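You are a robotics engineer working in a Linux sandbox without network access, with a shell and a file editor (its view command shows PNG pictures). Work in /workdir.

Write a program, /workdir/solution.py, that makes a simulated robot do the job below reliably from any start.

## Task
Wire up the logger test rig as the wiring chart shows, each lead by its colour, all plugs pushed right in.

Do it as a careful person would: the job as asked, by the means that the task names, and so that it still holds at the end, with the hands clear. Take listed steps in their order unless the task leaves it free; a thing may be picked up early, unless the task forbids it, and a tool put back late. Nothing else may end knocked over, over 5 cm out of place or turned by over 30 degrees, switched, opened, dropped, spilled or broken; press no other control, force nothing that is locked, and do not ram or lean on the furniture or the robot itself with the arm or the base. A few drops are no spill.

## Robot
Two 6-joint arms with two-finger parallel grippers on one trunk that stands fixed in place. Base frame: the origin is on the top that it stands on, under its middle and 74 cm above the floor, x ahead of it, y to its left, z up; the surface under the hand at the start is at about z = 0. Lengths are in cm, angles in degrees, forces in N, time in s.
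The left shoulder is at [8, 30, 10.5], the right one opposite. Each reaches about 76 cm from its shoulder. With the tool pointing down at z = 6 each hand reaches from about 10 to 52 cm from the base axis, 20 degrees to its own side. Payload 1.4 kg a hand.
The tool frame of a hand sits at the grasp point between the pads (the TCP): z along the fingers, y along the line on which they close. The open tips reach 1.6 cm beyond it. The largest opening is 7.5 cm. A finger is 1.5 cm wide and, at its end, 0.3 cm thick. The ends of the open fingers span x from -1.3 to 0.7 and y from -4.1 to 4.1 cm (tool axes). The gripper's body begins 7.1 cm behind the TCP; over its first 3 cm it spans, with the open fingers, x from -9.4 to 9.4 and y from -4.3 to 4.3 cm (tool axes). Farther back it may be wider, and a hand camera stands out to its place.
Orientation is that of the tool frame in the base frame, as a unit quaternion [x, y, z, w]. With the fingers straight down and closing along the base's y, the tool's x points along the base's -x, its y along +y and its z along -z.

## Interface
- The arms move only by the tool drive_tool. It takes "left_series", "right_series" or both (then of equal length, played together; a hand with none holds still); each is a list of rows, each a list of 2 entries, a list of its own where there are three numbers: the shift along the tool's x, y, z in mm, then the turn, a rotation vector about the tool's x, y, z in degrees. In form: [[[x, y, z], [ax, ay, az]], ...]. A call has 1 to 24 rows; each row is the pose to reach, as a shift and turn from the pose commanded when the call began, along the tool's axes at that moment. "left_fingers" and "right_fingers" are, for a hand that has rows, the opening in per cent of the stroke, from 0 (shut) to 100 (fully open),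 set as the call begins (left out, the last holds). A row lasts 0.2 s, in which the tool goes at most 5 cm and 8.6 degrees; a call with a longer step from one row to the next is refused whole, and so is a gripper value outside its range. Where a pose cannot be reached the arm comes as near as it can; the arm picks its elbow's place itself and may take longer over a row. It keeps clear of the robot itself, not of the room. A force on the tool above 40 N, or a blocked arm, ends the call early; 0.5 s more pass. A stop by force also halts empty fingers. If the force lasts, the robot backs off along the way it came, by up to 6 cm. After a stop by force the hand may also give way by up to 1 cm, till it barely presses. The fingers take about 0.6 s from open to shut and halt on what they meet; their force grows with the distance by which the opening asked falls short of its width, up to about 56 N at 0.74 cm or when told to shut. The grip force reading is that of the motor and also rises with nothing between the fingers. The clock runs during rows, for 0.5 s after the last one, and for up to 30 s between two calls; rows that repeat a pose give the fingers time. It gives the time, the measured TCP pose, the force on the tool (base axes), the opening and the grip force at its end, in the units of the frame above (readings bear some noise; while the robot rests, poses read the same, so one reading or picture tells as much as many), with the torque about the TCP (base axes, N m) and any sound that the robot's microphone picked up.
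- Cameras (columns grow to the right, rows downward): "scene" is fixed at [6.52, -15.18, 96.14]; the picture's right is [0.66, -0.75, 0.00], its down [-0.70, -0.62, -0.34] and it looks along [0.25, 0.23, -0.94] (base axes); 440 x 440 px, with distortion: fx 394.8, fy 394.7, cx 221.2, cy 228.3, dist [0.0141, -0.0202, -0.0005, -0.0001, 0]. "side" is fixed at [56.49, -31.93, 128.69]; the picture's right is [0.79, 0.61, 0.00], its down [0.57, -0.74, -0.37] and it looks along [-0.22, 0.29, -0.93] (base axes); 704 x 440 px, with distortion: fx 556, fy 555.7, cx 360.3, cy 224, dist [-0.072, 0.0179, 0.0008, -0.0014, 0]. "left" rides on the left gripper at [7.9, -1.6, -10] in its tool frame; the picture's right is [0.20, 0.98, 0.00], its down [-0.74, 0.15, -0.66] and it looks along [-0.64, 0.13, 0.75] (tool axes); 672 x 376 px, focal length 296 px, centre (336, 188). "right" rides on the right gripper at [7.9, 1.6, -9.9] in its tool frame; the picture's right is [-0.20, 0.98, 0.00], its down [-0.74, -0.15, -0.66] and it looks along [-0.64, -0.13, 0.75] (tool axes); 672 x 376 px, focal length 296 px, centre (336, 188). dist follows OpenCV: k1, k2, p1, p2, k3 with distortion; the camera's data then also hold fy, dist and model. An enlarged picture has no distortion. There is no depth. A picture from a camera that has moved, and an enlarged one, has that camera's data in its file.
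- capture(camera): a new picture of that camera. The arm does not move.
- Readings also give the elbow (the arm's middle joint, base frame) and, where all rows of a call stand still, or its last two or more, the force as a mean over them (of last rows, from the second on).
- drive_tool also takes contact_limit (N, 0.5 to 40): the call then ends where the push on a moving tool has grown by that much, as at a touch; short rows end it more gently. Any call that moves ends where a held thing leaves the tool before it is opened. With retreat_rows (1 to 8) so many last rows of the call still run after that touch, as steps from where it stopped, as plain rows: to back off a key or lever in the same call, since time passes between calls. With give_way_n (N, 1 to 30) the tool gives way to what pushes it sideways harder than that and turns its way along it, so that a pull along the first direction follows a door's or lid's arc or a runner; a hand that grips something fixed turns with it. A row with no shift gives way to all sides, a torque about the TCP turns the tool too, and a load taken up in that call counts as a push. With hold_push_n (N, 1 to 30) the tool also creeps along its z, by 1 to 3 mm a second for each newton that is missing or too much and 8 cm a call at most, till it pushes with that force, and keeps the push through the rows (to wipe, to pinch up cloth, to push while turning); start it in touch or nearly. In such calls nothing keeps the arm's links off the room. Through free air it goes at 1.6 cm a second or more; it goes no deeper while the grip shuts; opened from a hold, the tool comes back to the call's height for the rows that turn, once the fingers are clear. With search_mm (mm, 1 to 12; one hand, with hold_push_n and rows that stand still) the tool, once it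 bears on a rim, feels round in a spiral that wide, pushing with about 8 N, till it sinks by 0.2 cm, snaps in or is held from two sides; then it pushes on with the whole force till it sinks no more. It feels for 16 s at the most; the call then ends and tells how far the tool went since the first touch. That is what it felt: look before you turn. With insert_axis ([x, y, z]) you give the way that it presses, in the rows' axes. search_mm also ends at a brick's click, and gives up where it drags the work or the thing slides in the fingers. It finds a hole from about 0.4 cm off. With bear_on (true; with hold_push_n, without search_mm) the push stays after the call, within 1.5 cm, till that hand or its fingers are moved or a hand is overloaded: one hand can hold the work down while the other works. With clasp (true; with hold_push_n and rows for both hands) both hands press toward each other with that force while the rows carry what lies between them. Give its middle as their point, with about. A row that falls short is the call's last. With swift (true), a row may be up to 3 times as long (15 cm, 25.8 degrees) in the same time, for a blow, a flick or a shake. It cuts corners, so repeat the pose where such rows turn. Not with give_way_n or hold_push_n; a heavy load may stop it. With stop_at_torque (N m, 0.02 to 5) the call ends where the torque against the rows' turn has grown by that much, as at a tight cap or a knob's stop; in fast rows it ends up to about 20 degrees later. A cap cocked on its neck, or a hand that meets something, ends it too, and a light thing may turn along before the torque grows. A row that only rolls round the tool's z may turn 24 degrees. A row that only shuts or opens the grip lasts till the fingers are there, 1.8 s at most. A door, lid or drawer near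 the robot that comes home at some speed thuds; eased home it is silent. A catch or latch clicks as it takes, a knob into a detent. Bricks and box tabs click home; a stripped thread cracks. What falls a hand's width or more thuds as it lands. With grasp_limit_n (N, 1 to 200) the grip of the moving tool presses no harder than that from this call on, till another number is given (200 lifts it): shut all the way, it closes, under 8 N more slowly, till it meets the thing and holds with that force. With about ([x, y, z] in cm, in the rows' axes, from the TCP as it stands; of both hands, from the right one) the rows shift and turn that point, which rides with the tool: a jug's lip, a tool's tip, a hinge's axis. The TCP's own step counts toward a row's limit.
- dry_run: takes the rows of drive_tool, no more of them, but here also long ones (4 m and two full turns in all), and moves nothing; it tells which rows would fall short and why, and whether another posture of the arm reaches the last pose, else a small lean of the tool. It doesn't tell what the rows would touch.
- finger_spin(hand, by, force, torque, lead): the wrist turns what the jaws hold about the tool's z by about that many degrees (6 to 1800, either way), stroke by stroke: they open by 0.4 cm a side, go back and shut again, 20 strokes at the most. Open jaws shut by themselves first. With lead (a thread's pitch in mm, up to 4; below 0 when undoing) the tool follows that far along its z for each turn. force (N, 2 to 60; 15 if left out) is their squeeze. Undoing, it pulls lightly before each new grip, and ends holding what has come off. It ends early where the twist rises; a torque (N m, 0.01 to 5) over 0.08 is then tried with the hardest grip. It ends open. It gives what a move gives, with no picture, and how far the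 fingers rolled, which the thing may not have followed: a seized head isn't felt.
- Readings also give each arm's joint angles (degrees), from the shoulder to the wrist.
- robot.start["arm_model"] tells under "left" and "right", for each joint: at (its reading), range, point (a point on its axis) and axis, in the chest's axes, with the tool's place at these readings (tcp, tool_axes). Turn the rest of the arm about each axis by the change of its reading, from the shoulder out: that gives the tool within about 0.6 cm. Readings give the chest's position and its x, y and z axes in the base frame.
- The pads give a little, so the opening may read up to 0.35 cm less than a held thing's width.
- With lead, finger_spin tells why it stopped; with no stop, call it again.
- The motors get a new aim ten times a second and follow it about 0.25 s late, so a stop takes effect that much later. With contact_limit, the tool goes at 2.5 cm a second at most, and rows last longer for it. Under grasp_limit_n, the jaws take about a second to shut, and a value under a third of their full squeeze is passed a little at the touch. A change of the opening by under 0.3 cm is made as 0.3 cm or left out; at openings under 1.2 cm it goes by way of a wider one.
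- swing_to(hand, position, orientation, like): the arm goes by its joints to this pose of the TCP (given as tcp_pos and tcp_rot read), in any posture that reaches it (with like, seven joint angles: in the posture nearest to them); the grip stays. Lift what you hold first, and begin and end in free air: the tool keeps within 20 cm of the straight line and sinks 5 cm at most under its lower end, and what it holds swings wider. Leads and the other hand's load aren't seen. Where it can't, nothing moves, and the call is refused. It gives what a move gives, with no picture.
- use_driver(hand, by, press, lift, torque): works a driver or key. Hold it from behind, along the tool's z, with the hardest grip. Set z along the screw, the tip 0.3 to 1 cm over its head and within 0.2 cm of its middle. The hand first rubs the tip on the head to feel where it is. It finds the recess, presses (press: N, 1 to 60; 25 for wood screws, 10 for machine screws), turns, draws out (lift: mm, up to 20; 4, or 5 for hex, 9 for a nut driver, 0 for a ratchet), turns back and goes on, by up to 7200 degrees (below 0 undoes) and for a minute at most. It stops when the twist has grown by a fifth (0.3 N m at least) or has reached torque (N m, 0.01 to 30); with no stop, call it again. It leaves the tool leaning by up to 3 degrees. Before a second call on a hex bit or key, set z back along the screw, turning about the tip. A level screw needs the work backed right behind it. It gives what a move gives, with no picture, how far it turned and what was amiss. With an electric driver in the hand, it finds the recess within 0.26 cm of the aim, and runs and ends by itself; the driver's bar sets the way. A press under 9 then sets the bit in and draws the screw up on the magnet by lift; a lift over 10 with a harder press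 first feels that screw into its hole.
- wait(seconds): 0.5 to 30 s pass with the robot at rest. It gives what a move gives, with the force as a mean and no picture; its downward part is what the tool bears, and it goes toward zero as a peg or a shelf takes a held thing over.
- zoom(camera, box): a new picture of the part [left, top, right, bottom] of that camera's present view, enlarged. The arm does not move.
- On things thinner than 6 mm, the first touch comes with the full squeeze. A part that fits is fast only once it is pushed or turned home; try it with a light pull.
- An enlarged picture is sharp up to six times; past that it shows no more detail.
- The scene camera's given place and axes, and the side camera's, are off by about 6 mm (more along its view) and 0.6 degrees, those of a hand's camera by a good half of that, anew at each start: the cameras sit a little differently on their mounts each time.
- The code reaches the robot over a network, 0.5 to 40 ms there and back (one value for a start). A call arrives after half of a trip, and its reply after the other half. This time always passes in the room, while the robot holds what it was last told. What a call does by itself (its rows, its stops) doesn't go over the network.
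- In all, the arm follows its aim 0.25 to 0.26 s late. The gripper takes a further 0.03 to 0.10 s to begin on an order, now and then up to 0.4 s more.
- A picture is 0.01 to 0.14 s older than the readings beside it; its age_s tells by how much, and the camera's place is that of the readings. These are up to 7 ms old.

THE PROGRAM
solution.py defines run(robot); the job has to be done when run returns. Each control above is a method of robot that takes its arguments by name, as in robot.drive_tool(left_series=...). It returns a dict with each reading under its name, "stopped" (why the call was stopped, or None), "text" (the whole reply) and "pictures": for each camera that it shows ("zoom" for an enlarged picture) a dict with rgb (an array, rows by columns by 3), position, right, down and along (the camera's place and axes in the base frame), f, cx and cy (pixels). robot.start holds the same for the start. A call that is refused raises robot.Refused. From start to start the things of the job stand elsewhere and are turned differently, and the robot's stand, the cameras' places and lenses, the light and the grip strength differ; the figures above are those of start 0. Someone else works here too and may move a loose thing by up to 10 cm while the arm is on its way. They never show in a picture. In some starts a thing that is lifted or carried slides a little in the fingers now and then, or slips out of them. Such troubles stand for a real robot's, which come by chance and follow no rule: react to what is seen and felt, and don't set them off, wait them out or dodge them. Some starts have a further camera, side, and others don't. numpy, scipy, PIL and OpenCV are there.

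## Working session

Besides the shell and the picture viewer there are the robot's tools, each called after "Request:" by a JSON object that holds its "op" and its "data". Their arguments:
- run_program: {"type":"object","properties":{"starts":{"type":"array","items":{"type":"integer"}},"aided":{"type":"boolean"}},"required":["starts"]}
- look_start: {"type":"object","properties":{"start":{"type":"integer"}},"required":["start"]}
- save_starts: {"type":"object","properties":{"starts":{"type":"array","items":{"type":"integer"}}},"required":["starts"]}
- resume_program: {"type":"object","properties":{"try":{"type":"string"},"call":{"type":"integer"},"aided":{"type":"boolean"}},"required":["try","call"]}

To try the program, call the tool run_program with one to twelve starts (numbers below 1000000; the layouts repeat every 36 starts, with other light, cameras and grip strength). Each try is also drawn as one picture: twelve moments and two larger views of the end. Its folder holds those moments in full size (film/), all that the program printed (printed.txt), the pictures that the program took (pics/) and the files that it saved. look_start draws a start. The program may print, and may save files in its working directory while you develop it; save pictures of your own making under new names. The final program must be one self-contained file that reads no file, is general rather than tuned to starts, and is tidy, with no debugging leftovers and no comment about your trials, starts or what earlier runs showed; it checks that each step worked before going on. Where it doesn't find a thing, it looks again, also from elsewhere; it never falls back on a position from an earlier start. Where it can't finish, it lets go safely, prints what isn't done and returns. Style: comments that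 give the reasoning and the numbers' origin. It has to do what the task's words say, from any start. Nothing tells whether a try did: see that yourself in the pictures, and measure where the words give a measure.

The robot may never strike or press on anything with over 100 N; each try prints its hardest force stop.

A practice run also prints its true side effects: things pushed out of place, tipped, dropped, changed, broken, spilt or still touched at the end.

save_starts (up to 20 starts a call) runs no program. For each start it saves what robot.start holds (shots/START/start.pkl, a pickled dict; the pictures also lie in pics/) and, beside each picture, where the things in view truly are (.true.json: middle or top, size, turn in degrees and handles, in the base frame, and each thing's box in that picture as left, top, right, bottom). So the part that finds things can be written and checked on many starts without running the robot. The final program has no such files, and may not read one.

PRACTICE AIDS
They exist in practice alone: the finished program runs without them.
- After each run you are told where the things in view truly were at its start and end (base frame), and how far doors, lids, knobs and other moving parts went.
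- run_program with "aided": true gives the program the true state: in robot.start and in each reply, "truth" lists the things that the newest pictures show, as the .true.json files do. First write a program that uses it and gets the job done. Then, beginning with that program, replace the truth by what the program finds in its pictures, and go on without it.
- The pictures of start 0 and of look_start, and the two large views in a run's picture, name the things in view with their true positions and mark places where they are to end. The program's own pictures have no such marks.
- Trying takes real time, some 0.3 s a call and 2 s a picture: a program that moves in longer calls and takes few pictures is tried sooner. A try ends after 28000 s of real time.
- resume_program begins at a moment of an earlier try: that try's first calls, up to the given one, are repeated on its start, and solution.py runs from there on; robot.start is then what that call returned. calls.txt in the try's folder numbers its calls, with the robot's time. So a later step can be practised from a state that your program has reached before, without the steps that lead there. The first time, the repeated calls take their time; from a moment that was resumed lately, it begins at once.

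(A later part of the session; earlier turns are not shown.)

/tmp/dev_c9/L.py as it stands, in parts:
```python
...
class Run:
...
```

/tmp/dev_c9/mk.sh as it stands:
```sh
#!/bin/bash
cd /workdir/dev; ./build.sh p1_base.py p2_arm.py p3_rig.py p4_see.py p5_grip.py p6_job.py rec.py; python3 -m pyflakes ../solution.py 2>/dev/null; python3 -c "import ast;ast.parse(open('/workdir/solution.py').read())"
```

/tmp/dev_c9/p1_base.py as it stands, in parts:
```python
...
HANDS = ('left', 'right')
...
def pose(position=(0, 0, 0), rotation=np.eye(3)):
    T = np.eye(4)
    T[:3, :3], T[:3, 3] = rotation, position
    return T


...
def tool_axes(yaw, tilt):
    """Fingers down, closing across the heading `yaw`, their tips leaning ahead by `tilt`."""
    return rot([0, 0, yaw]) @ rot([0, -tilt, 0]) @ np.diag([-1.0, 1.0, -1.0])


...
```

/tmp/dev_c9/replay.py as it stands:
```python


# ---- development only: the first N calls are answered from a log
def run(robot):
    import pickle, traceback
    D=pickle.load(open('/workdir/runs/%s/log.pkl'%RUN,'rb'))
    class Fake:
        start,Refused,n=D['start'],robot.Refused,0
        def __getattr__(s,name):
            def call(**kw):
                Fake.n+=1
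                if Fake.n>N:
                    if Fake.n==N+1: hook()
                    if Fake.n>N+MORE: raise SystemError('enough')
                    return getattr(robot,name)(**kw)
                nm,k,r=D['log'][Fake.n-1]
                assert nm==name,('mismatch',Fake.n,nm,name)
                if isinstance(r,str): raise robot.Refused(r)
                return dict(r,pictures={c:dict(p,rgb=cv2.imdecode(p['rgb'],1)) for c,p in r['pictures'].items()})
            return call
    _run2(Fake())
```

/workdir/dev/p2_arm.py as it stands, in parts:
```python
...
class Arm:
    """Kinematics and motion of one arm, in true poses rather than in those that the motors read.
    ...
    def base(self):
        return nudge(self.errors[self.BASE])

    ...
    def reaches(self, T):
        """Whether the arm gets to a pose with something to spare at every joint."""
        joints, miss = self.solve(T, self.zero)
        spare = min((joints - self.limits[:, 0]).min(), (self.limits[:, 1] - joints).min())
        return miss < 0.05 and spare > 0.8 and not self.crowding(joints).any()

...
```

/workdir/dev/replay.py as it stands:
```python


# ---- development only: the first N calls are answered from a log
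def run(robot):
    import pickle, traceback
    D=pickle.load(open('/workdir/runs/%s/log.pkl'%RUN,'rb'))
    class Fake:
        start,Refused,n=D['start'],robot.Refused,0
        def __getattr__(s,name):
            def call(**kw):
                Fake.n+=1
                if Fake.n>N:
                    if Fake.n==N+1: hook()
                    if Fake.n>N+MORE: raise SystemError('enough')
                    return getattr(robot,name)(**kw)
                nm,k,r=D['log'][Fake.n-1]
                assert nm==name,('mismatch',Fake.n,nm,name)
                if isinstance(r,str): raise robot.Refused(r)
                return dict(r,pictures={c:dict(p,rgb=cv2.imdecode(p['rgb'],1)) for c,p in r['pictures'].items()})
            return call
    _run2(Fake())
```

View /workdir/dev/v/a.png

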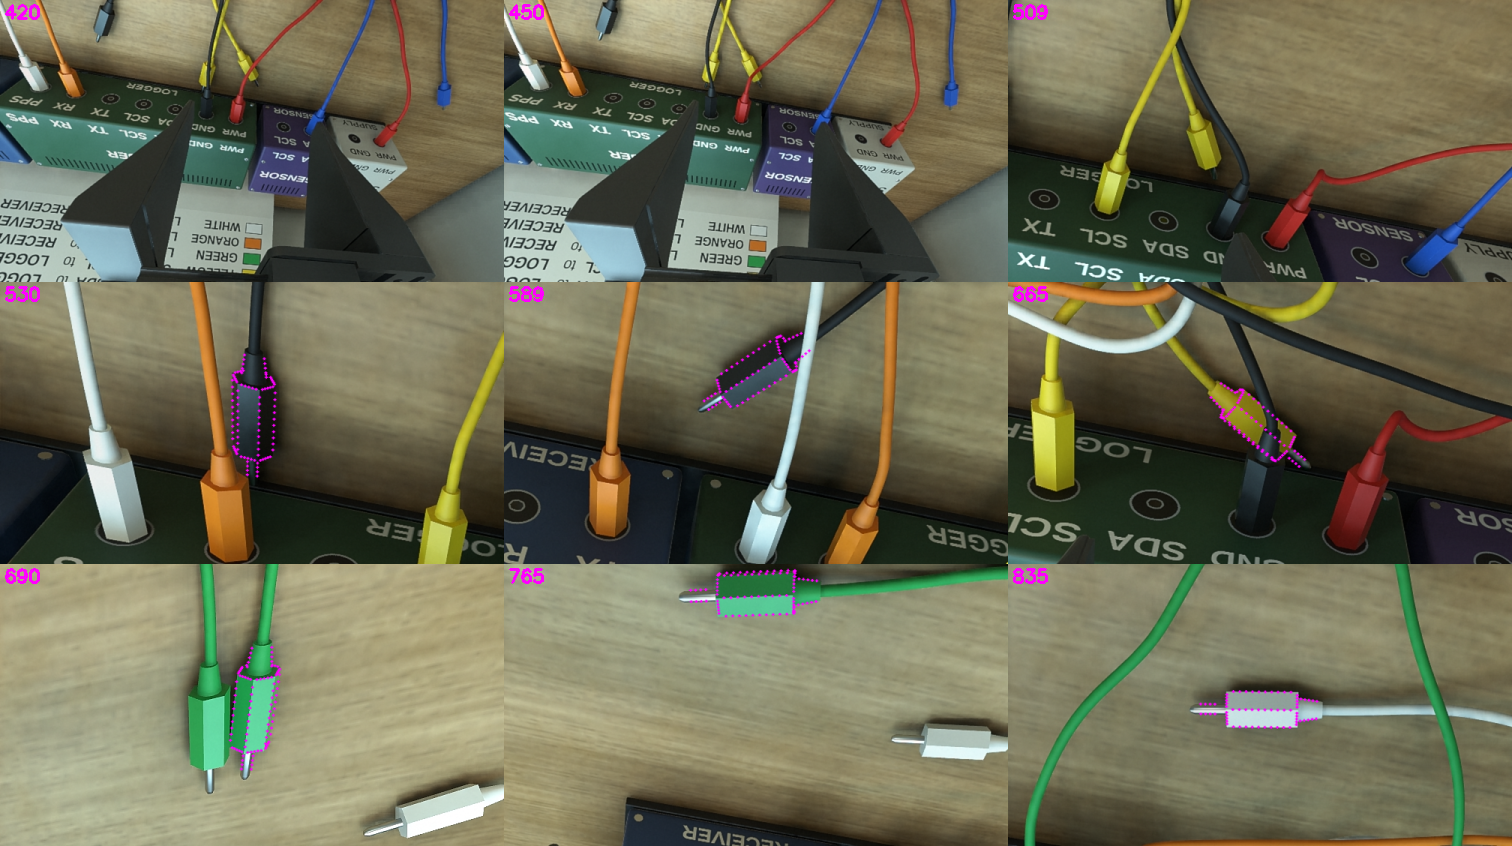

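```bash
cd /workdir/dev; awk '$1>=1905 && $1<=2330' ../runs/035_start79/notes.txt | grep -v "find\|lag" | sed -e 's/  */ /g' | cut -c1-130 | head -120; ls ../runs/035_start79/ ../runs/035_start79/film
```

```text
1905 study white [-12.92 -15.27 0.61] 126.07 -0.02 0.72 0.44
1905 way True 2.03 [0. 0. 0.] [-0.01 -0.72 1. ]
1905 plan RECEIVER PPS right plugging [ 42. 2.1 0. -16. 2.05] 0 cost 2.46 2.98
1909 perch 0.93 0.98 [ 0.05 -0.11 -0.06 0.66 1.07 0.52]
1912 closed 1.08 [ 0.07 -0.01 0.01] 0
1912 way True 0.23 [-0.31 -2.02 0. ] [ 0.34 -0.46 1. ]
1918 grip 0.78 [-0.11 -0.12 0.07 -0.15 -0.18 0.18]
1918 room 1.01 0
1932 grip 0.69 [-0.02 0.06 0.05 0.49 -0.3 1.35]
1938 tap RECEIVER PPS [ 0.37 -0.11 0.12] [-0.43 0.49 0.01 1.23 1.59 -0.36]
1939 in 0.90 [-0.22 0.18]
1940 push (9, 11, 14, 14, 10, 8) [ 1.1 -0.27 0.21] 
1941 push (9, 13, 16, 16, 12, 8) [ 1.51 -0.27 0.23] 
1942 push (9, 15, 18, 18, 14, 8) [ 2.07 -0.33 0.4 ] 
1943 push (9, 18, 21, 21, 17, 8) [ 2.76 -0.38 0.5 ] 
1944 push (6, 3, 1, 0) [ 2.6 -0.3 0.35] 
1945 TROUBLE white a lead has caught on the pin
1971 study white [-13.14 -16.51 1.28] -50.89 -0.32 0.50 0.76
1971 way False 0.92 [0. 0. 0.] [0.35 0.28 1. ]
1971 plan RECEIVER PPS right plugging [42. 2.1 0. 0. 2.6] -20 cost 2.31 2.33
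1975 perch 0.75 0.62 [ 0.41 -0.12 -0.18 0.41 0.64 0.3 ]
1978 closed 1.23 [0.04 0.07 0.05] 0
1978 way False 0.30 [-3.06 1.38 0. ] [-0.38 0.47 1. ]
1985 grip 0.73 [ 0.15 -0.23 -0.12 -2.04 1.77 -3.02]
1985 room 1.84 0
1998 grip 0.79 [ 0.34 -0.03 -0.45 1.02 8.34 -0.26]
2000 tap RECEIVER PPS [1.52 0.17 1.41] 0
2003 grip 0.69 [-0.19 0.14 -0.05 0.17 2.58 2.88]
2009 tap RECEIVER PPS [1.46 0.28 1.3 ] [-0.04 0.36 -0.24 0.14 0.01 0.03]
2012 grip 0.81 [ 0.01 -0.1 -0.11 -0.49 3.69 -2.01]
2018 tap RECEIVER PPS [1.38 0.59 1.53] [-0.04 0.36 -0.24 0.14 0.01 0.03]
2021 grip 0.75 [-0.02 0.11 -0.03 0.6 1.76 2.63]
2025 tap RECEIVER PPS [1.19 0.2 1.47] [-0.32 0.16 0.04 -0.07 0.23 0.2 ]
2028 grip 0.80 [ 0. -0.06 0.06 -1.38 -0.38 -1.31]
2031 tap RECEIVER PPS [1.36 0.19 1.26] [-0.32 0.16 0.04 -0.07 0.23 0.2 ]
2034 grip 0.78 [-0.08 -0.06 0.33 0.86 -6.5 -1.48]
2037 tap RECEIVER PPS [1.45 0.33 1.32] [-0.32 0.16 0.04 -0.07 0.23 0.2 ]
2040 grip 0.76 [-0.11 0.07 -0.29 0.39 7.45 1.46]
2042 tap RECEIVER PPS [ 1.32 -0.14 1.32] [-0.32 0.16 0.04 -0.07 0.23 0.2 ]
2062 study white [-13.06 -16.99 0.66] 137.20 -0.01 0.60 0.82
2062 way False 2.41 [0. 0. 0.] [0. 0. 1.]
2062 plan RECEIVER PPS right plugging [ 35. 1.8 0. -16. 2.05] 0 cost 3.23 3.52
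2067 perch 0.81 0.99 [ 0.25 -0.42 -0.13 -0.7 1.85 0.11]
2072 closed 1.08 [-0.11 -0.08 0.01] [-0.19 0.21 0.06 0.33 0.05 0.12]
2072 way False 1.17 [-0.98 -1.06 0. ] [0. 0. 1.]
2077 grip 0.85 [ 0.05 -0.19 0.07 4.75 -4.37 -3.03]
2077 room -0.25 0
2091 grip 0.76 [ 0. 0.02 0. 0.08 -0.06 1.04]
2096 tap RECEIVER PPS [0.72 0.1 0.44] 0
2099 grip 0.72 [ 0. 0.01 0.02 0.53 -0.18 0.34]
2102 tap RECEIVER PPS [ 0.69 -0.07 0.47] 0
2103 in 0.85 [-0.19 0.61]
2104 push (9, 11, 14, 14, 10, 8) [ 0.92 -0.24 0.59] 
2105 push (9, 13, 16, 16, 12, 8) [ 1.03 -0.22 0.6 ] 
2106 push (9, 15, 18, 18, 14, 8) [ 1.74 -0.29 0.79] 
2107 push (9, 18, 21, 21, 17, 8) [ 2.53 -0.32 1.17] 
2108 push (6, 3, 1, 0) [ 1.25 -0.26 0.02] 
2109 TROUBLE white a lead has caught on the pin
2129 study white [-13.65 -17.89 0.64] 133.05 -0.01 0.61 0.56
2129 way False 0.61 [0. 0. 0.] [0. 0. 1.]
2129 plan RECEIVER PPS right plugging [35. 1.8 0. -8. 2.05] 0 cost 3.18 3.37
2134 perch 0.68 0.95 [ 0.12 -0.43 -0.06 -0.05 1.66 0.12]
2138 closed 1.02 [0.15 0.05 0.08] 0
2138 way False 0.25 [0. 0. 0.] [-0.33 -0.3 1. ]
2144 grip 0.76 [-0.14 -0.05 -0.06 8.22 -8.69 0.13]
2144 room 0.09 0
2158 grip 0.73 [-0.02 0.01 -0.01 62.01 -0.23 0.26]
2161 tap RECEIVER PPS [1.79 0.14 0.96] 0
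2164 grip 0.75 [ 0.02 -0. -0.01 0.4 -0.06 -0.02]
2170 tap RECEIVER PPS [1.93 0.11 1.26] [-0.24 -0.17 -0.28 -0.02 -0.05 -0.07]
2173 grip 0.79 [ -0.01 0. -0. -59.43 0.52 -0.07]
2177 tap RECEIVER PPS [2.05 0.7 1.28] [ 0.19 -0.04 0.19 -0.19 0.07 -0.09]
2180 grip 0.73 [-0.01 -0.01 0.01 61.46 0.04 -0.41]
2183 tap RECEIVER PPS [1.93 0.55 1.46] [ 0.19 -0.04 0.19 -0.19 0.07 -0.09]
2186 grip 0.67 [ -0.03 0.01 0.04 -57.65 0.13 0.04]
2190 tap RECEIVER PPS [1.98 0.66 1.02] [ 0.19 -0.04 0.19 -0.19 0.07 -0.09]
2193 grip 0.67 [ 0.01 0. -0. 0.31 -0.05 0.05]
2195 tap RECEIVER PPS [2.08 0.92 1.26] [ 0.19 -0.04 0.19 -0.19 0.07 -0.09]
2198 grip 0.70 [-0.04 0. 0.01 0.03 0.19 -0.05]
2200 tap RECEIVER PPS [2.09 0.49 1.35] [ 0.19 -0.04 0.19 -0.19 0.07 -0.09]
2210 inspect SUPPLY PWR 0.98 0.28 1.00
2213 inspect SUPPLY PWR 0.80 0.81 1.00
2216 inspect SUPPLY PWR 0.91 0.41 1.00
2219 inspect SUPPLY GND 1.23 0.29 0.96
2222 inspect SUPPLY GND 0.94 0.74 0.97
2225 inspect SUPPLY GND 1.05 0.40 0.92
2228 inspect SENSOR SDA 1.31 0.77 1.00
2231 inspect SENSOR SCL 1.52 0.32 0.00
2234 inspect SENSOR SCL 1.59 0.23 0.00
2237 inspect SENSOR SCL 1.53 0.28 0.00
2240 inspect LOGGER PWR 1.61 0.90 1.00
2243 inspect LOGGER GND 1.58 0.18 0.87
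2246 inspect LOGGER GND 1.25 0.17 0.70
2249 inspect LOGGER GND 1.44 0.21 0.87
2252 inspect LOGGER SDA 1.07 0.31 0.87
2255 inspect LOGGER SDA 0.98 0.32 0.82
2258 inspect LOGGER SDA 1.58 0.34 0.58
2261 inspect LOGGER SCL 1.41 0.32 0.84
2264 inspect LOGGER SCL 1.21 0.34 0.79
2267 inspect LOGGER SCL 1.52 0.37 0.82
2270 inspect LOGGER TX 0.30 0.27 0.35
2273 inspect LOGGER TX -0.09 0.24 0.34
2276 inspect LOGGER TX 0.34 0.31 0.33
2279 inspect LOGGER RX 0.40 0.30 0.38
2282 inspect LOGGER RX 0.18 0.27 0.46
2285 inspect LOGGER RX 0.59 0.30 0.29
2288 inspect LOGGER PPS 1.24 0.30 0.36
2291 inspect LOGGER PPS 0.29 0.29 0.31
2294 inspect LOGGER PPS 1.31 0.27 0.46
2298 inspect RECEIVER TX 0.67 0.25 0.48
2301 inspect RECEIVER TX 0.97 0.26 0.55
2304 inspect RECEIVER TX 0.36 0.25 0.33
2307 inspect RECEIVER RX 1.04 0.30 0.33
2310 inspect RECEIVER RX 0.65 0.30 0.33
2313 inspect RECEIVER RX 0.94 0.30 0.38
2316 inspect RECEIVER PPS 0.84 0.19 0.00
2319 inspect RECEIVER PPS 0.43 0.15 0.00
2322 inspect RECEIVER PPS 0.92 0.22 0.00
2322 round 2
2326 inspect SUPPLY PWR 0.66 0.74 1.00
../runs/035_start79/:
calls.txt
film
film.png
log.pkl
notes.txt
pics
printed.txt
solution.py

../runs/035_start79/film:
00_0s.png
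01_98s.png
02_246s.png
03_709s.png
04_1081s.png
05_1640s.png
06_2238s.png
07_2753s.png
08_3384s.png
09_4614s.png
10_5670s.png
11_6750s.png
```

```bash
cd /workdir/dev; cat > t_ns.py <<'E'
import glob,re,collections,numpy as np
first=[];n=0
for f in sorted(glob.glob('../runs/0[23]*_start*/notes.txt')):
    run=f.split('/')[2]
    if int(run[:3])<24: continue
    seq=[];sock=''
    for l in open(f):
        w=l.split()
        if len(w)<2: continue
        if w[1] in('tap','inspect'): sock=w[1]+' '+w[2]+' '+w[3]
        m=re.match(r'(\d+) push \((.*?)\) \[(.*?)\](.*)',l)
        if m:
            st=eval(m[2]); tip=[float(x) for x in m[3].split()]
            seq.append((max(st),st[0],tip,'snap' in m[4],'left the tool' in m[4]))
            if st[0]==6:
                n+=1
                if seq[0][3]: first.append([s[2][0] for s in seq])
                elif sock.startswith('tap'): print(run,m[1],sock,' | '.join('%d: %.2f %.2f%s%s'%(s[0],s[2][0],s[2][2],' SNAP'*s[3],' LOST'*s[4]) for s in seq))
                seq=[]
print(n,len(first),np.percentile([f for f in first if len(f)==3],[1,10,50,90,99],axis=0))
E
python3 t_ns.py | cut -c1-170 | tail -70; cat mkr.sh
```

```text
034_start99 703 tap SUPPLY GND 14: 1.07 0.17 | 16: 1.45 0.18 SNAP | 14: 1.45 0.17 | 6: 1.31 0.09
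034_start99 756 tap SENSOR SDA 14: 1.03 0.13 | 16: 1.43 0.15 SNAP | 14: 1.40 0.16 | 6: 1.26 0.06
035_start109 396 tap SENSOR SCL 14: 1.02 0.17 | 16: 1.43 0.17 SNAP | 14: 1.42 0.19 | 6: 1.26 0.09
035_start109 729 tap RECEIVER TX 14: 0.96 0.17 | 16: 1.35 0.19 SNAP | 14: 1.38 0.19 | 6: 1.18 0.04
035_start113 143 tap SENSOR SCL 14: 0.97 0.19 | 16: 1.36 0.21 SNAP | 14: 1.35 0.23 | 6: 1.22 0.10
035_start113 257 tap LOGGER GND 14: 1.07 0.08 | 16: 1.46 0.14 SNAP | 14: 1.47 0.15 | 6: 1.26 0.10
035_start113 373 tap LOGGER PWR 14: 1.07 0.17 | 16: 1.46 0.15 SNAP | 14: 1.47 0.17 | 6: 1.27 0.08
035_start113 577 tap SENSOR SDA 14: 1.04 0.17 | 16: 1.45 0.17 SNAP | 14: 1.44 0.18 | 6: 1.28 0.11
035_start113 687 tap RECEIVER RX 14: 1.01 0.14 | 16: 1.42 0.16 SNAP | 14: 1.44 0.16 | 6: 1.24 0.03
035_start113 845 tap RECEIVER TX 14: 0.94 0.18 | 16: 1.36 0.15 SNAP | 14: 1.36 0.15 | 6: 1.17 0.07
035_start113 896 tap LOGGER RX 14: 1.04 0.11 | 16: 1.42 0.13 SNAP | 14: 1.43 0.18 | 6: 1.22 0.04
035_start115 133 tap RECEIVER TX 14: 0.98 0.19 | 16: 1.39 0.17 SNAP | 14: 1.39 0.15 | 6: 1.27 0.09
035_start115 239 tap LOGGER PPS 14: 1.09 0.15 | 16: 1.49 0.21 SNAP | 14: 1.48 0.16 | 6: 1.28 0.09
035_start115 298 tap SUPPLY PWR 14: 1.07 0.30 | 16: 1.15 0.32 | 18: 1.54 0.35 SNAP | 14: 1.54 0.35 | 6: 1.34 0.21
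035_start115 461 tap LOGGER GND 14: 1.11 0.22 | 16: 1.46 0.24 SNAP | 14: 1.47 0.23 | 6: 1.27 0.13
035_start115 726 tap LOGGER TX 14: 1.08 0.19 | 16: 1.48 0.21 SNAP | 14: 1.49 0.25 | 6: 1.28 0.12
035_start115 863 tap RECEIVER PPS 14: 1.04 0.16 | 16: 1.43 0.17 SNAP | 14: 1.46 0.15 | 6: 1.20 0.03
035_start118 130 tap RECEIVER RX 14: 0.97 0.18 | 16: 1.35 0.21 SNAP | 14: 1.36 0.18 | 6: 1.22 0.07
035_start118 188 tap RECEIVER PPS 14: 0.89 0.22 | 16: 1.33 0.19 SNAP | 14: 1.32 0.18 | 6: 1.17 0.06
035_start118 353 tap LOGGER RX 14: 0.96 0.11 | 16: 1.40 0.12 SNAP | 14: 1.38 0.12 | 6: 1.23 0.07
035_start118 627 tap LOGGER PWR 14: 1.07 0.20 | 16: 1.45 0.17 SNAP | 14: 1.46 0.22 | 6: 1.32 0.11
035_start118 776 tap LOGGER GND 14: 1.10 0.21 | 16: 1.49 0.20 SNAP | 14: 1.49 0.23 | 6: 1.25 0.14
035_start121 74 tap LOGGER PPS 14: 1.01 0.15 | 16: 1.40 0.12 SNAP | 14: 1.42 0.16 | 6: 1.21 0.06
035_start121 132 tap LOGGER TX 14: 0.96 0.13 | 16: 1.33 0.14 SNAP | 14: 1.34 0.16 | 6: 1.19 0.07
035_start121 189 tap RECEIVER RX 14: 1.03 0.18 | 16: 1.40 0.18 SNAP | 14: 1.41 0.19 | 6: 1.21 0.07
035_start121 241 tap RECEIVER PPS 14: 1.00 0.20 | 16: 1.44 0.23 SNAP | 14: 1.47 0.17 | 6: 1.26 0.11
035_start121 409 tap LOGGER GND 14: 1.11 0.16 | 16: 1.48 0.20 SNAP | 14: 1.51 0.22 | 6: 1.29 0.09
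035_start121 678 tap SUPPLY GND 14: 1.06 0.22 | 16: 1.48 0.18 SNAP | 14: 1.47 0.22 | 6: 1.30 0.08
035_start121 790 tap LOGGER SDA 14: 1.07 0.15 | 16: 1.49 0.16 SNAP | 14: 1.47 0.20 | 6: 1.27 0.11
035_start125 299 tap LOGGER PPS 14: 1.02 0.16 | 16: 1.44 0.16 SNAP | 14: 1.43 0.16 | 6: 1.22 0.05
035_start125 351 tap RECEIVER TX 14: 0.92 0.19 | 16: 1.36 0.17 SNAP | 14: 1.35 0.20 | 6: 1.17 0.06
035_start125 550 tap LOGGER GND 14: 1.04 0.12 | 16: 1.44 0.13 SNAP | 14: 1.45 0.13 | 6: 1.28 0.04
035_start125 641 tap SUPPLY GND 14: 1.36 0.06 | 16: 1.58 0.15 SNAP | 14: 1.57 0.11 | 6: 1.23 0.03
035_start125 778 tap LOGGER SCL 14: 1.13 0.19 | 16: 1.51 0.19 SNAP | 14: 1.53 0.22 | 6: 1.29 0.14
035_start130 235 tap SENSOR SCL 14: 1.01 0.17 | 16: 1.40 0.15 SNAP | 14: 1.41 0.18 | 6: 1.22 0.06
035_start130 439 tap LOGGER PWR 14: 0.98 0.15 | 16: 1.37 0.15 SNAP | 14: 1.38 0.14 | 6: 1.21 0.03
035_start132 79 tap LOGGER TX 14: 1.10 0.14 | 16: 1.49 0.16 SNAP | 14: 1.48 0.18 | 6: 1.31 0.08
035_start132 134 tap LOGGER GND 14: 1.02 0.13 | 16: 1.39 0.11 SNAP | 14: 1.41 0.12 | 6: 1.26 0.08
035_start132 235 tap LOGGER PPS 14: 1.08 0.17 | 16: 1.46 0.14 SNAP | 14: 1.46 0.18 | 6: 1.28 0.05
035_start132 291 tap RECEIVER PPS 14: 1.01 0.16 | 16: 1.42 0.20 SNAP | 14: 1.43 0.19 | 6: 1.21 0.06
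035_start132 343 tap RECEIVER TX 14: 1.02 0.18 | 16: 1.41 0.17 SNAP | 14: 1.40 0.20 | 6: 1.22 0.07
035_start132 617 tap SUPPLY PWR 14: 1.03 0.28 | 16: 1.46 0.25 SNAP | 14: 1.44 0.24 | 6: 1.27 0.14
035_start132 792 tap LOGGER SDA 14: 1.06 0.10 | 16: 1.42 0.13 SNAP | 14: 1.41 0.12 | 6: 1.27 0.10
035_start135 77 tap LOGGER RX 14: 0.92 0.15 | 16: 1.31 0.21 SNAP | 14: 1.31 0.18 | 6: 1.13 0.07
035_start135 588 tap LOGGER PWR 14: 1.05 0.15 | 16: 1.44 0.14 SNAP | 14: 1.43 0.14 | 6: 1.27 0.06
035_start135 696 tap SUPPLY GND 14: 1.24 0.21 | 16: 1.51 0.20 SNAP | 14: 1.49 0.19 | 6: 1.31 0.10
035_start139 80 tap RECEIVER RX 14: 1.12 0.11 | 16: 1.51 0.11 SNAP | 14: 1.51 0.13 | 6: 1.33 0.08
035_start139 354 tap LOGGER TX 14: 1.24 0.13 | 16: 1.59 0.12 SNAP | 14: 1.59 0.14 | 6: 1.38 0.09
035_start139 519 tap LOGGER SDA 14: 1.07 0.21 | 16: 1.46 0.19 SNAP | 14: 1.51 0.23 | 6: 1.29 0.09
035_start140 78 tap LOGGER RX 14: 1.14 0.20 | 16: 1.50 0.21 SNAP | 14: 1.51 0.21 | 6: 1.28 0.15
035_start140 131 tap LOGGER PPS 14: 0.95 0.20 | 16: 1.34 0.20 SNAP | 14: 1.34 0.23 | 6: 1.13 0.09
035_start140 188 tap LOGGER TX 14: 1.05 0.16 | 16: 1.43 0.17 SNAP | 14: 1.46 0.18 | 6: 1.24 0.11
035_start140 242 tap RECEIVER RX 14: 1.02 0.19 | 16: 1.40 0.20 SNAP | 14: 1.40 0.21 | 6: 1.22 0.08
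035_start140 293 tap RECEIVER PPS 14: 0.98 0.23 | 16: 1.37 0.21 SNAP | 14: 1.38 0.20 | 6: 1.20 0.10
035_start140 350 tap RECEIVER TX 14: 1.15 0.14 | 16: 1.55 0.16 SNAP | 14: 1.56 0.20 | 6: 1.34 0.10
035_start140 403 tap LOGGER GND 14: 1.13 0.19 | 16: 1.49 0.19 SNAP | 14: 1.51 0.23 | 6: 1.32 0.10
035_start79 81 tap LOGGER RX 14: 1.03 0.16 | 16: 1.45 0.18 SNAP | 14: 1.45 0.18 | 6: 1.28 0.10
035_start79 354 tap SUPPLY PWR 14: 1.12 0.24 | 16: 1.56 0.25 SNAP | 14: 1.56 0.30 | 6: 1.34 0.12
035_start79 496 tap LOGGER SCL 14: 1.73 1.01 LOST | 16: 2.47 1.35 | 18: 2.47 1.22 | 21: 2.47 1.28 | 6: 1.97 0.72
035_start79 749 tap LOGGER TX 14: 1.18 0.19 | 16: 1.54 0.22 SNAP | 14: 1.55 0.27 | 6: 1.38 0.13
035_start79 822 tap RECEIVER RX 14: 1.12 0.15 | 16: 1.56 0.23 SNAP | 14: 1.55 0.21 | 6: 1.38 0.18
035_start79 1374 tap LOGGER SDA 14: 1.09 0.20 | 16: 1.49 0.24 SNAP | 14: 1.56 0.25 | 6: 1.28 0.13
035_start79 1944 tap RECEIVER PPS 14: 1.10 0.21 | 16: 1.51 0.23 | 18: 2.07 0.40 | 21: 2.76 0.50 | 6: 2.60 0.35
035_start79 2108 tap RECEIVER PPS 14: 0.92 0.59 | 16: 1.03 0.60 | 18: 1.74 0.79 | 21: 2.53 1.17 | 6: 1.25 0.02
035_start79 5281 tap LOGGER PPS 14: 0.70 -0.01 | 16: 1.39 0.29 | 18: 1.44 0.27 | 21: 1.45 0.26 | 6: 1.20 0.11
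1124 657 [[1.2713 1.3013 1.12  ]
 [1.34   1.36   1.17  ]
 [1.43   1.45   1.25  ]
 [1.5    1.51   1.32  ]
 [1.5687 1.58   1.38  ]]
#!/bin/bash
# mkr.sh RUN N MORE 'hook code'
cd /workdir/dev; ./mk.sh; printf '\n_run2=run\nRUN,N,MORE="%s",%s,%s\ndef hook():\n    %s\n' "$1" "$2" "$3" "${4:-pass}" >> ../solution.py; cat replay.py >> ../solution.py
```

```bash
cd /workdir/dev; python3 t_ns.py | grep "18: \|LOST\|14: 1.[2-9][0-9] [0-9.-]* | 16" | cut -c1-170; cat replay.py
```

```text
025_start10 615 tap LOGGER SCL 14: 1.11 0.15 | 16: 1.13 0.16 | 18: 1.11 0.15 | 21: 1.09 0.15 | 6: 0.85 0.11
025_start12 177 tap SUPPLY PWR 14: 1.28 0.20 | 16: 1.45 0.18 SNAP | 6: 1.27 0.08
026_start16 420 tap LOGGER SDA 14: 1.25 0.15 | 16: 1.49 0.20 SNAP | 6: 1.28 0.09
026_start22 746 tap LOGGER GND 14: 1.09 0.16 | 16: 1.13 0.16 | 18: 1.49 0.19 SNAP | 6: 1.32 0.07
026_start23 808 tap LOGGER SDA 14: 1.06 0.17 | 16: 1.07 0.22 | 18: 1.44 0.20 SNAP | 6: 1.28 0.12
026_start24 82 tap LOGGER TX 14: 0.91 0.16 | 16: 0.90 0.17 | 18: 0.90 0.17 | 21: 1.04 0.16 | 6: 0.79 0.12
026_start24 365 tap LOGGER RX 14: 1.01 0.12 | 16: 1.20 0.15 | 18: 1.23 0.16 | 21: 1.24 0.17 | 6: 1.06 0.04
027_start24 526 tap SUPPLY GND 14: 1.22 0.06 | 16: 1.63 0.15 SNAP | 14: 1.63 0.11 | 6: 1.27 0.10
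028_start17 746 tap LOGGER SCL 14: 1.08 0.12 | 16: 1.25 0.12 | 18: 1.28 0.17 | 21: 1.27 0.16 | 6: 1.15 0.03
029_start46 713 tap LOGGER PWR 14: 0.81 0.34 | 16: 0.83 0.31 | 18: 0.83 0.34 | 21: 0.85 0.30 | 6: 0.69 0.19
029_start53 559 tap SUPPLY GND 14: 1.28 0.08 | 16: 1.63 0.12 SNAP | 14: 1.63 0.12 | 6: 1.37 0.02
030_start17 747 tap LOGGER SCL 14: 1.10 0.13 | 16: 1.12 0.18 | 18: 1.52 0.16 SNAP | 14: 1.52 0.20 | 6: 1.33 0.12
034_start103 377 tap LOGGER TX 14: 1.12 0.09 | 16: 1.18 0.03 | 18: 1.56 0.13 SNAP | 14: 1.53 0.07 | 6: 1.44 0.04
034_start79 957 tap RECEIVER RX 14: 1.22 0.14 | 16: 1.53 0.18 SNAP | 14: 1.54 0.20 | 6: 1.32 0.12
034_start88 473 tap SUPPLY PWR 14: 1.32 0.18 | 16: 1.52 0.20 SNAP | 14: 1.51 0.19 | 6: 1.32 0.07
034_start90 306 tap LOGGER GND 14: 1.29 0.11 | 16: 1.55 0.15 SNAP | 14: 1.57 0.13 | 6: 1.39 0.07
035_start115 298 tap SUPPLY PWR 14: 1.07 0.30 | 16: 1.15 0.32 | 18: 1.54 0.35 SNAP | 14: 1.54 0.35 | 6: 1.34 0.21
035_start125 641 tap SUPPLY GND 14: 1.36 0.06 | 16: 1.58 0.15 SNAP | 14: 1.57 0.11 | 6: 1.23 0.03
035_start135 696 tap SUPPLY GND 14: 1.24 0.21 | 16: 1.51 0.20 SNAP | 14: 1.49 0.19 | 6: 1.31 0.10
035_start139 354 tap LOGGER TX 14: 1.24 0.13 | 16: 1.59 0.12 SNAP | 14: 1.59 0.14 | 6: 1.38 0.09
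035_start79 496 tap LOGGER SCL 14: 1.73 1.01 LOST | 16: 2.47 1.35 | 18: 2.47 1.22 | 21: 2.47 1.28 | 6: 1.97 0.72
035_start79 1944 tap RECEIVER PPS 14: 1.10 0.21 | 16: 1.51 0.23 | 18: 2.07 0.40 | 21: 2.76 0.50 | 6: 2.60 0.35
035_start79 2108 tap RECEIVER PPS 14: 0.92 0.59 | 16: 1.03 0.60 | 18: 1.74 0.79 | 21: 2.53 1.17 | 6: 1.25 0.02
035_start79 5281 tap LOGGER PPS 14: 0.70 -0.01 | 16: 1.39 0.29 | 18: 1.44 0.27 | 21: 1.45 0.26 | 6: 1.20 0.11


# ---- development only: the first N calls are answered from a log
def run(robot):
    import pickle, traceback
    D=pickle.load(open('/workdir/runs/%s/log.pkl'%RUN,'rb'))
    class Fake:
        start,Refused,n=D['start'],robot.Refused,0
        def __getattr__(s,name):
            def call(**kw):
                Fake.n+=1
                if Fake.n>N:
                    if Fake.n==N+1: hook()
                    if Fake.n>N+MORE: raise SystemError('enough')
                    return getattr(robot,name)(**kw)
                nm,k,r=D['log'][Fake.n-1]
                assert nm==name,('mismatch',Fake.n,nm,name)
                if isinstance(r,str): raise robot.Refused(r)
                return dict(r,pictures={c:dict(p,rgb=cv2.imdecode(p['rgb'],1)) for c,p in r['pictures'].items()})
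            return call
    _run2(Fake())
```

```bash
cd /workdir/dev; python3 L.py 035_start79 3 0.75 613,625,640,664,668,830,842,880,929; awk '$1>=590 && $1<=660' ../runs/035_start79/notes.txt | grep -v "find" | sed -e 's/  */ /g' | cut -c1-130;  awk '$1>=844 && $1<=920' ../runs/035_start79/notes.txt | grep -v "find" | sed -e 's/  */ /g' | cut -c1-130
```

```text
598 study black [ -4.67 -11.52 0.58] -42.24 0.01 0.81 1.00
598 way True 0.59 [0. 0. 0.] [-0.29 -0.32 1. ]
598 plan SUPPLY GND left plugging [35. 2.1 0. 16. 2.05] 2 cost 2.64 4.61
602 perch 0.53 0.73 [ 0.24 0.26 0.01 -1.84 -0.95 -0.83]
609 closed 1.08 [-0.03 0.07 0.05] [ 0.02 -0.38 1.21 3.11 -0.32 0.56]
609 way True 0.05 [0. 0. 0.] [-0.29 -0.32 1. ]
611 lag 0.74 [ -6.31 -11.65 4.16]
612 lag 0.75 [ -6.85 -12.25 5.91]
613 lag 0.74 [ -7.39 -12.85 7.66]
614 lag 0.74 [ -7.93 -13.45 9.41]
615 grip 0.89 [ 0.04 -0.08 0.17 -1.06 -0.6 0.1 ]
615 room 0.68 0
616 lag 0.89 [ -7.27 -13.68 8.63]
617 lag 0.94 [ -7.16 -11.25 8.64]
618 lag 0.93 [-7.05 -8.82 8.65]
619 lag 0.85 [-6.93 -6.39 8.66]
620 lag 0.85 [-6.82 -3.96 8.67]
621 lag 0.82 [-6.71 -1.53 8.69]
622 lag 0.75 [-6.6 0.9 8.7]
625 lag 0.71 [-6.26 8.19 8.73]
628 lag 0.70 [-5.92 15.48 8.77]
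630 lag 0.76 [-5.69 20.34 8.79]
631 lag 1.06 [-5.58 22.77 8.8 ]
632 lag 1.12 [-5.47 25.2 8.81]
633 lag 0.91 [-5.47 25.2 7.36]
634 lag 0.83 [-5.47 25.2 5.91]
636 grip 0.87 [-0.01 -0.02 0. 0.22 0.01 -0.27]
639 tap SUPPLY GND [ 0.01 -0.21 -0.1 ] [-0.49 0.22 -0.68 1.23 1.32 -0.92]
642 grip 0.87 [-0.07 -0.02 0.01 -0.21 0.29 -0.1 ]
644 tap SUPPLY GND [0.33 0.07 0.17] [-0.49 0.22 -0.68 1.23 1.32 -0.92]
645 in 0.84 [-0.02 0.25]
646 push (9, 11, 14, 14, 10, 8) [ 1.42 -0. 0.3 ] snap 
647 push (11, 14, 14, 10, 8) [1.43 0.04 0.29] 
648 push (6, 3, 1, 0) [1.22 0.09 0.15] 
653 inspect SUPPLY GND 1.31 0.76 0.97
844 study white [ -8.78 -11.59 0.55] -78.79 0.00 0.86 1.00
844 way True 0.00 [0. 0. 0.] [-0.26 0.52 1. ]
844 plan RECEIVER PPS left plugging [42. 1.8 15. 16. 2.57] 2 cost 1.28 2.78
848 perch 0.89 0.72 [ 0.15 -0.01 0.06 -0.18 -0.86 0.06]
854 closed 1.08 [ 0.21 -0.19 0.32] [ 0.15 -1.25 1.03 0.79 -0.8 0.83]
854 way True 0.03 [0. 0. 0.] [-0.47 0.95 1. ]
855 lag 0.82 [ -9.32 -10.73 2.4 ]
856 lag 0.92 [-10.02 -9.31 3.8 ]
857 lag 0.89 [-10.72 -7.89 5.2 ]
858 lag 0.82 [-11.42 -6.46 6.6 ]
859 lag 0.84 [-12.13 -5.04 8. ]
860 lag 0.87 [-12.83 -3.62 9.4 ]
861 grip 0.78 [ 0.12 -0.34 0.03 3.46 -2.34 -1.09]
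861 room 0.83 0
867 lag 0.93 [ -7.84 -15.79 9. ]
868 lag 1.96 [ -6.99 -18.14 9.03]
869 lag 2.96 [ -6.15 -20.49 9.05]
869 high False
869 TROUBLE white a lead has caught
888 study white [ -7.65 -11.92 0.98] -58.17 -0.31 0.85 0.70
888 way True 0.05 [0. 0. 0.] [-0.39 -0.2 1. ]
888 plan RECEIVER PPS right plugging [42. 2.1 0. 16. 2.05] -2 cost 1.41 2.55
893 perch 0.94 0.97 [ 0.15 0.06 -0.01 0.5 -0.22 0.94]
896 closed 1.08 [0.11 0.06 0.01] 0
896 way True 0.12 [0. 0. 0.] [-0.39 -0.2 1. ]
902 grip 0.79 [ 0.1 -0. 0.09 1.2 -3.17 -0.46]
902 room 1.25 0
906 lag 1.37 [ -7.82 -18.86 9.05]
907 lag 2.37 [ -6.71 -20.86 8.92]
907 high True
908 lag 0.94 [ -7.82 -18.86 9.05]
917 lag 1.17 [ -4.32 -18.86 14.05]
918 lag 2.22 [ -3.21 -20.86 13.92]
918 TROUBLE white a lead has caught
```

View /workdir/dev/v/a.png

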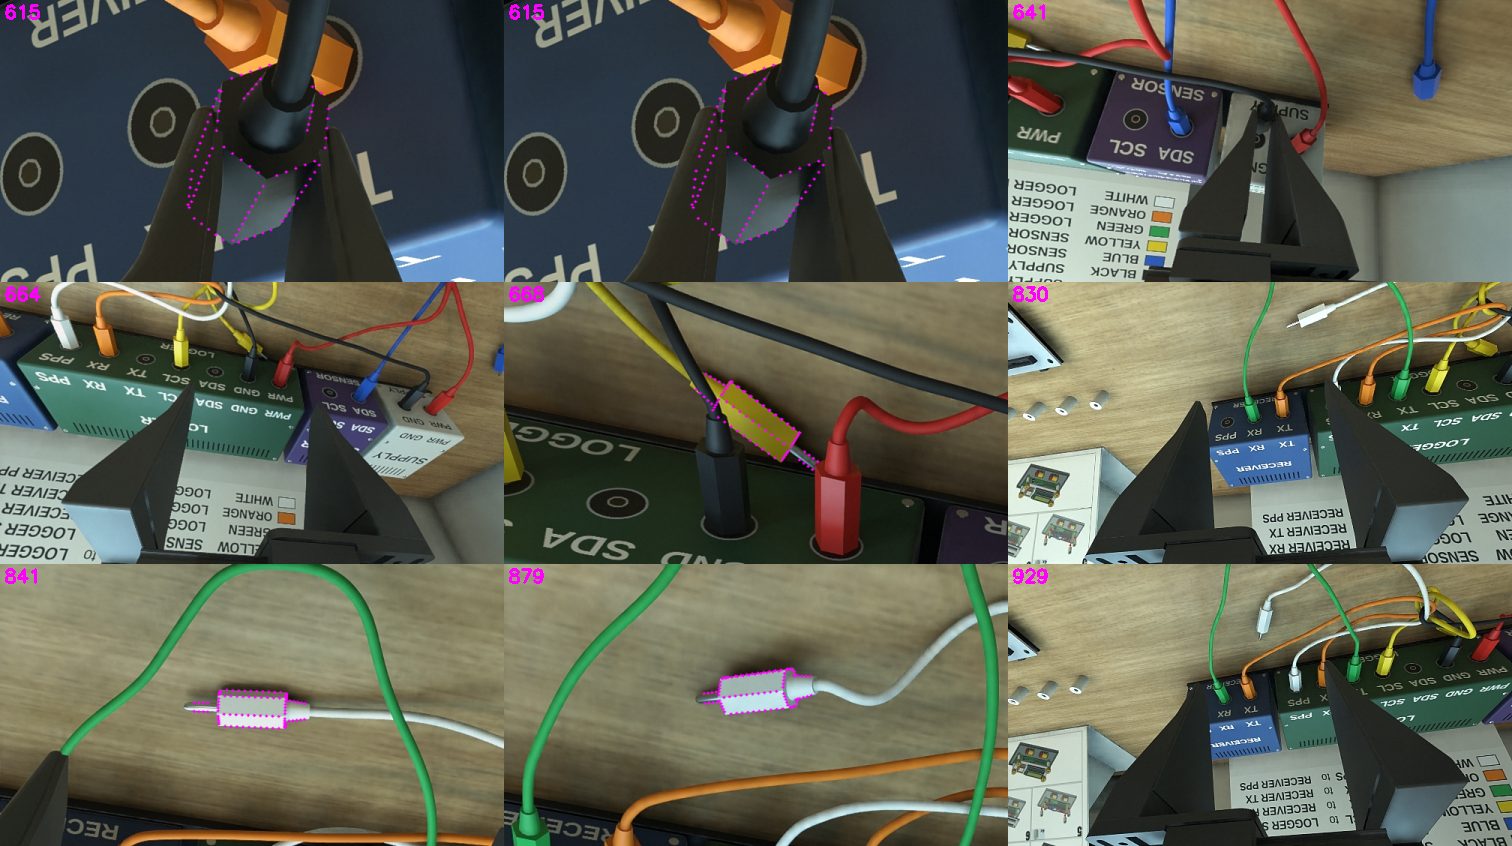

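```bash
cd /workdir/dev; python3 L.py 035_start79 3 0.75 526,529,532,540,559,562,565,573,588; awk '$1>=521 && $1<=598' ../runs/035_start79/notes.txt | grep -v "find" | sed -e 's/  */ /g' | cut -c1-130
```

```text
521 study yellow [-3. -0.69 0.6 ] -7.95 0.01 0.00 1.00
521 TROUBLE yellow the plug was not where it had been seen
536 study black [-2.68 -7.04 0.58] -4.55 0.02 0.79 1.00
536 way True 0.05 [0. 0. 0.] [-1.1 0.37 1. ]
536 plan SUPPLY GND left cable [ 35. 7.5 0. -12. 1.4] 2 cost 2.71 7.24
540 perch 0.94 0.88 [-0.05 -0.07 0.02 -0.83 -0.42 -0.31]
552 closed 0.00 [ 0.21 -0.12 -0.09] [ 0.13 -0.7 0.83 2.61 -0.8 0.35]
552 TROUBLE black the fingers did not close on the plug alone
569 study black [-2.7 -7.37 0.6 ] -4.53 0.01 0.76 1.00
569 way True 0.02 [0. 0. 0.] [-0.72 0.16 1. ]
569 plan SUPPLY GND left cable [ 35. 7.5 -45. 12. 3.46] 0 cost 3.80 6.70
573 perch 0.95 0.94 [ 0.08 0.02 0.03 -0.62 0. 0.45]
581 closed 0.00 [ 0.11 -0.33 -0.14] [ 0.22 -0.79 0.7 2.02 -0.92 0.21]
581 TROUBLE black the fingers did not close on the plug alone
598 study black [ -4.67 -11.52 0.58] -42.24 0.01 0.81 1.00
598 way True 0.59 [0. 0. 0.] [-0.29 -0.32 1. ]
598 plan SUPPLY GND left plugging [35. 2.1 0. 16. 2.05] 2 cost 2.64 4.61
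```

View /workdir/dev/v/a.png

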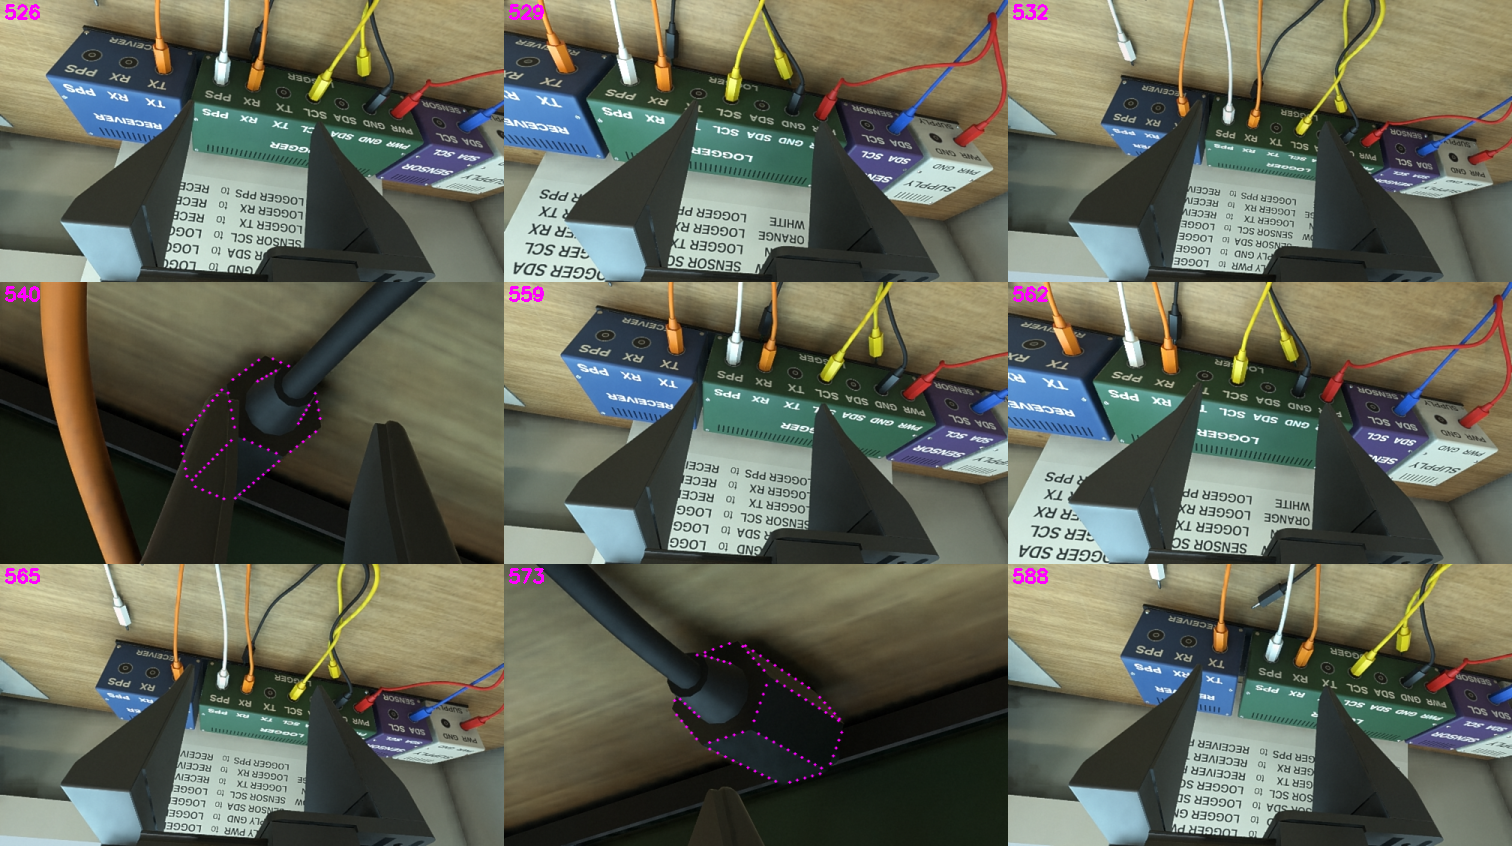

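```bash
cd /workdir/dev; cat > t_hi.py <<'E'
from L import *
R=Run('035_start79')
for hand in HANDS:
    d=[v for k,v in sorted(R.D['views'].items()) if v['hand']==hand and k<1015][-1]; a=Arm(R.rb,hand,set()); a.errors=d['errors']
    print(hand,a.base[:3,3])
    for z in (25,35,45,50,55):
      for tilt in (38,60,80,100):
        print(z,tilt,' '.join(''.join('#' if a.reaches(pose([x,y,z],tool_axes(0,tilt))) else '.' for y in range(35,-31,-5)) for x in (-8,-14,-19)))
E
python3 t_hi.py; python3 - <<'E'
import pickle,glob,numpy as np
for f in sorted(glob.glob('/workdir/runs/03[45]*/log.pkl')):
    D=pickle.load(open(f,'rb')); print(np.round(list(D['views'].values())[-1]['errors'][[0,1,5]]),end=' ')
E
```

```text
left [-46.06 -11.71  -0.57]
25 38 ##########.... ##########.... ##########....
25 60 ############.. ############.. ############..
25 80 ############## ############## ##############
25 100 ############## ############## ########......
35 38 .............. .............. ..............
35 60 ##########.... ##########.... #########.....
35 80 ############.. ############.. ############..
35 100 ############## ############## ##############
45 38 .............. .............. ..............
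45 60 .............. .............. ..............
45 80 ##########.... ##########.... #########.....
45 100 #############. #############. #############.
50 38 .............. .............. ..............
50 60 .............. .............. ..............
50 80 ########...... ########...... .######.......
50 100 ############.. ############.. #############.
55 38 .............. .............. ..............
55 60 .............. .............. ..............
55 80 .............. .............. ..............
55 100 ##########.... ###########... ############..
right [-44.68 -12.14  -0.37]
25 38 ..........#### .........##### ..........####
25 60 ........###### .......####### ........######
25 80 ......######## ......######## ......########
25 100 .....######### .....######### ............##
35 38 .............. .............. ..............
35 60 ..........#### ..........#### ...........###
35 80 .......####### .......####### ........######
35 100 .....######### .....######### .....###.#####
45 38 .............. .............. ..............
45 60 .............. .............. ..............
45 80 ..........#### ..........#### ...........###
45 100 .......####### ......######## ......########
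50 38 .............. .............. ..............
50 60 .............. .............. ..............
50 80 ............## ............## .............#
50 100 ........###### .......####### .......#######
55 38 .............. .............. ..............
55 60 .............. .............. ..............
55 80 .............. .............. ..............
55 100 .........##### .........##### ........######
[-39. -14.   1.] [-39.  -9.   1.] [-45. -12.  -1.] [-45.   0.   2.] [-45.  -2.  -0.] [-37.   2.  -1.] [-40.   3.  -2.] [-40.   3.  -2.] [-44.  -3.  -2.] [-43.  -7.   0.] [-40.   3.   0.] [-39.   7.  -1.] [-41.   2.   1.] [-46.   8.   1.] [-44. -12.  -1.] [-45.   0.   2.] [-45.  -2.  -3.] [-40.   3.  -2.] [-44.  -3.  -2.] [-40.   3.   0.] [-39.   7.  -1.] [-39. -14.   1.] [-39.  -9.   1.] [-45. -12.  -0.] 
```

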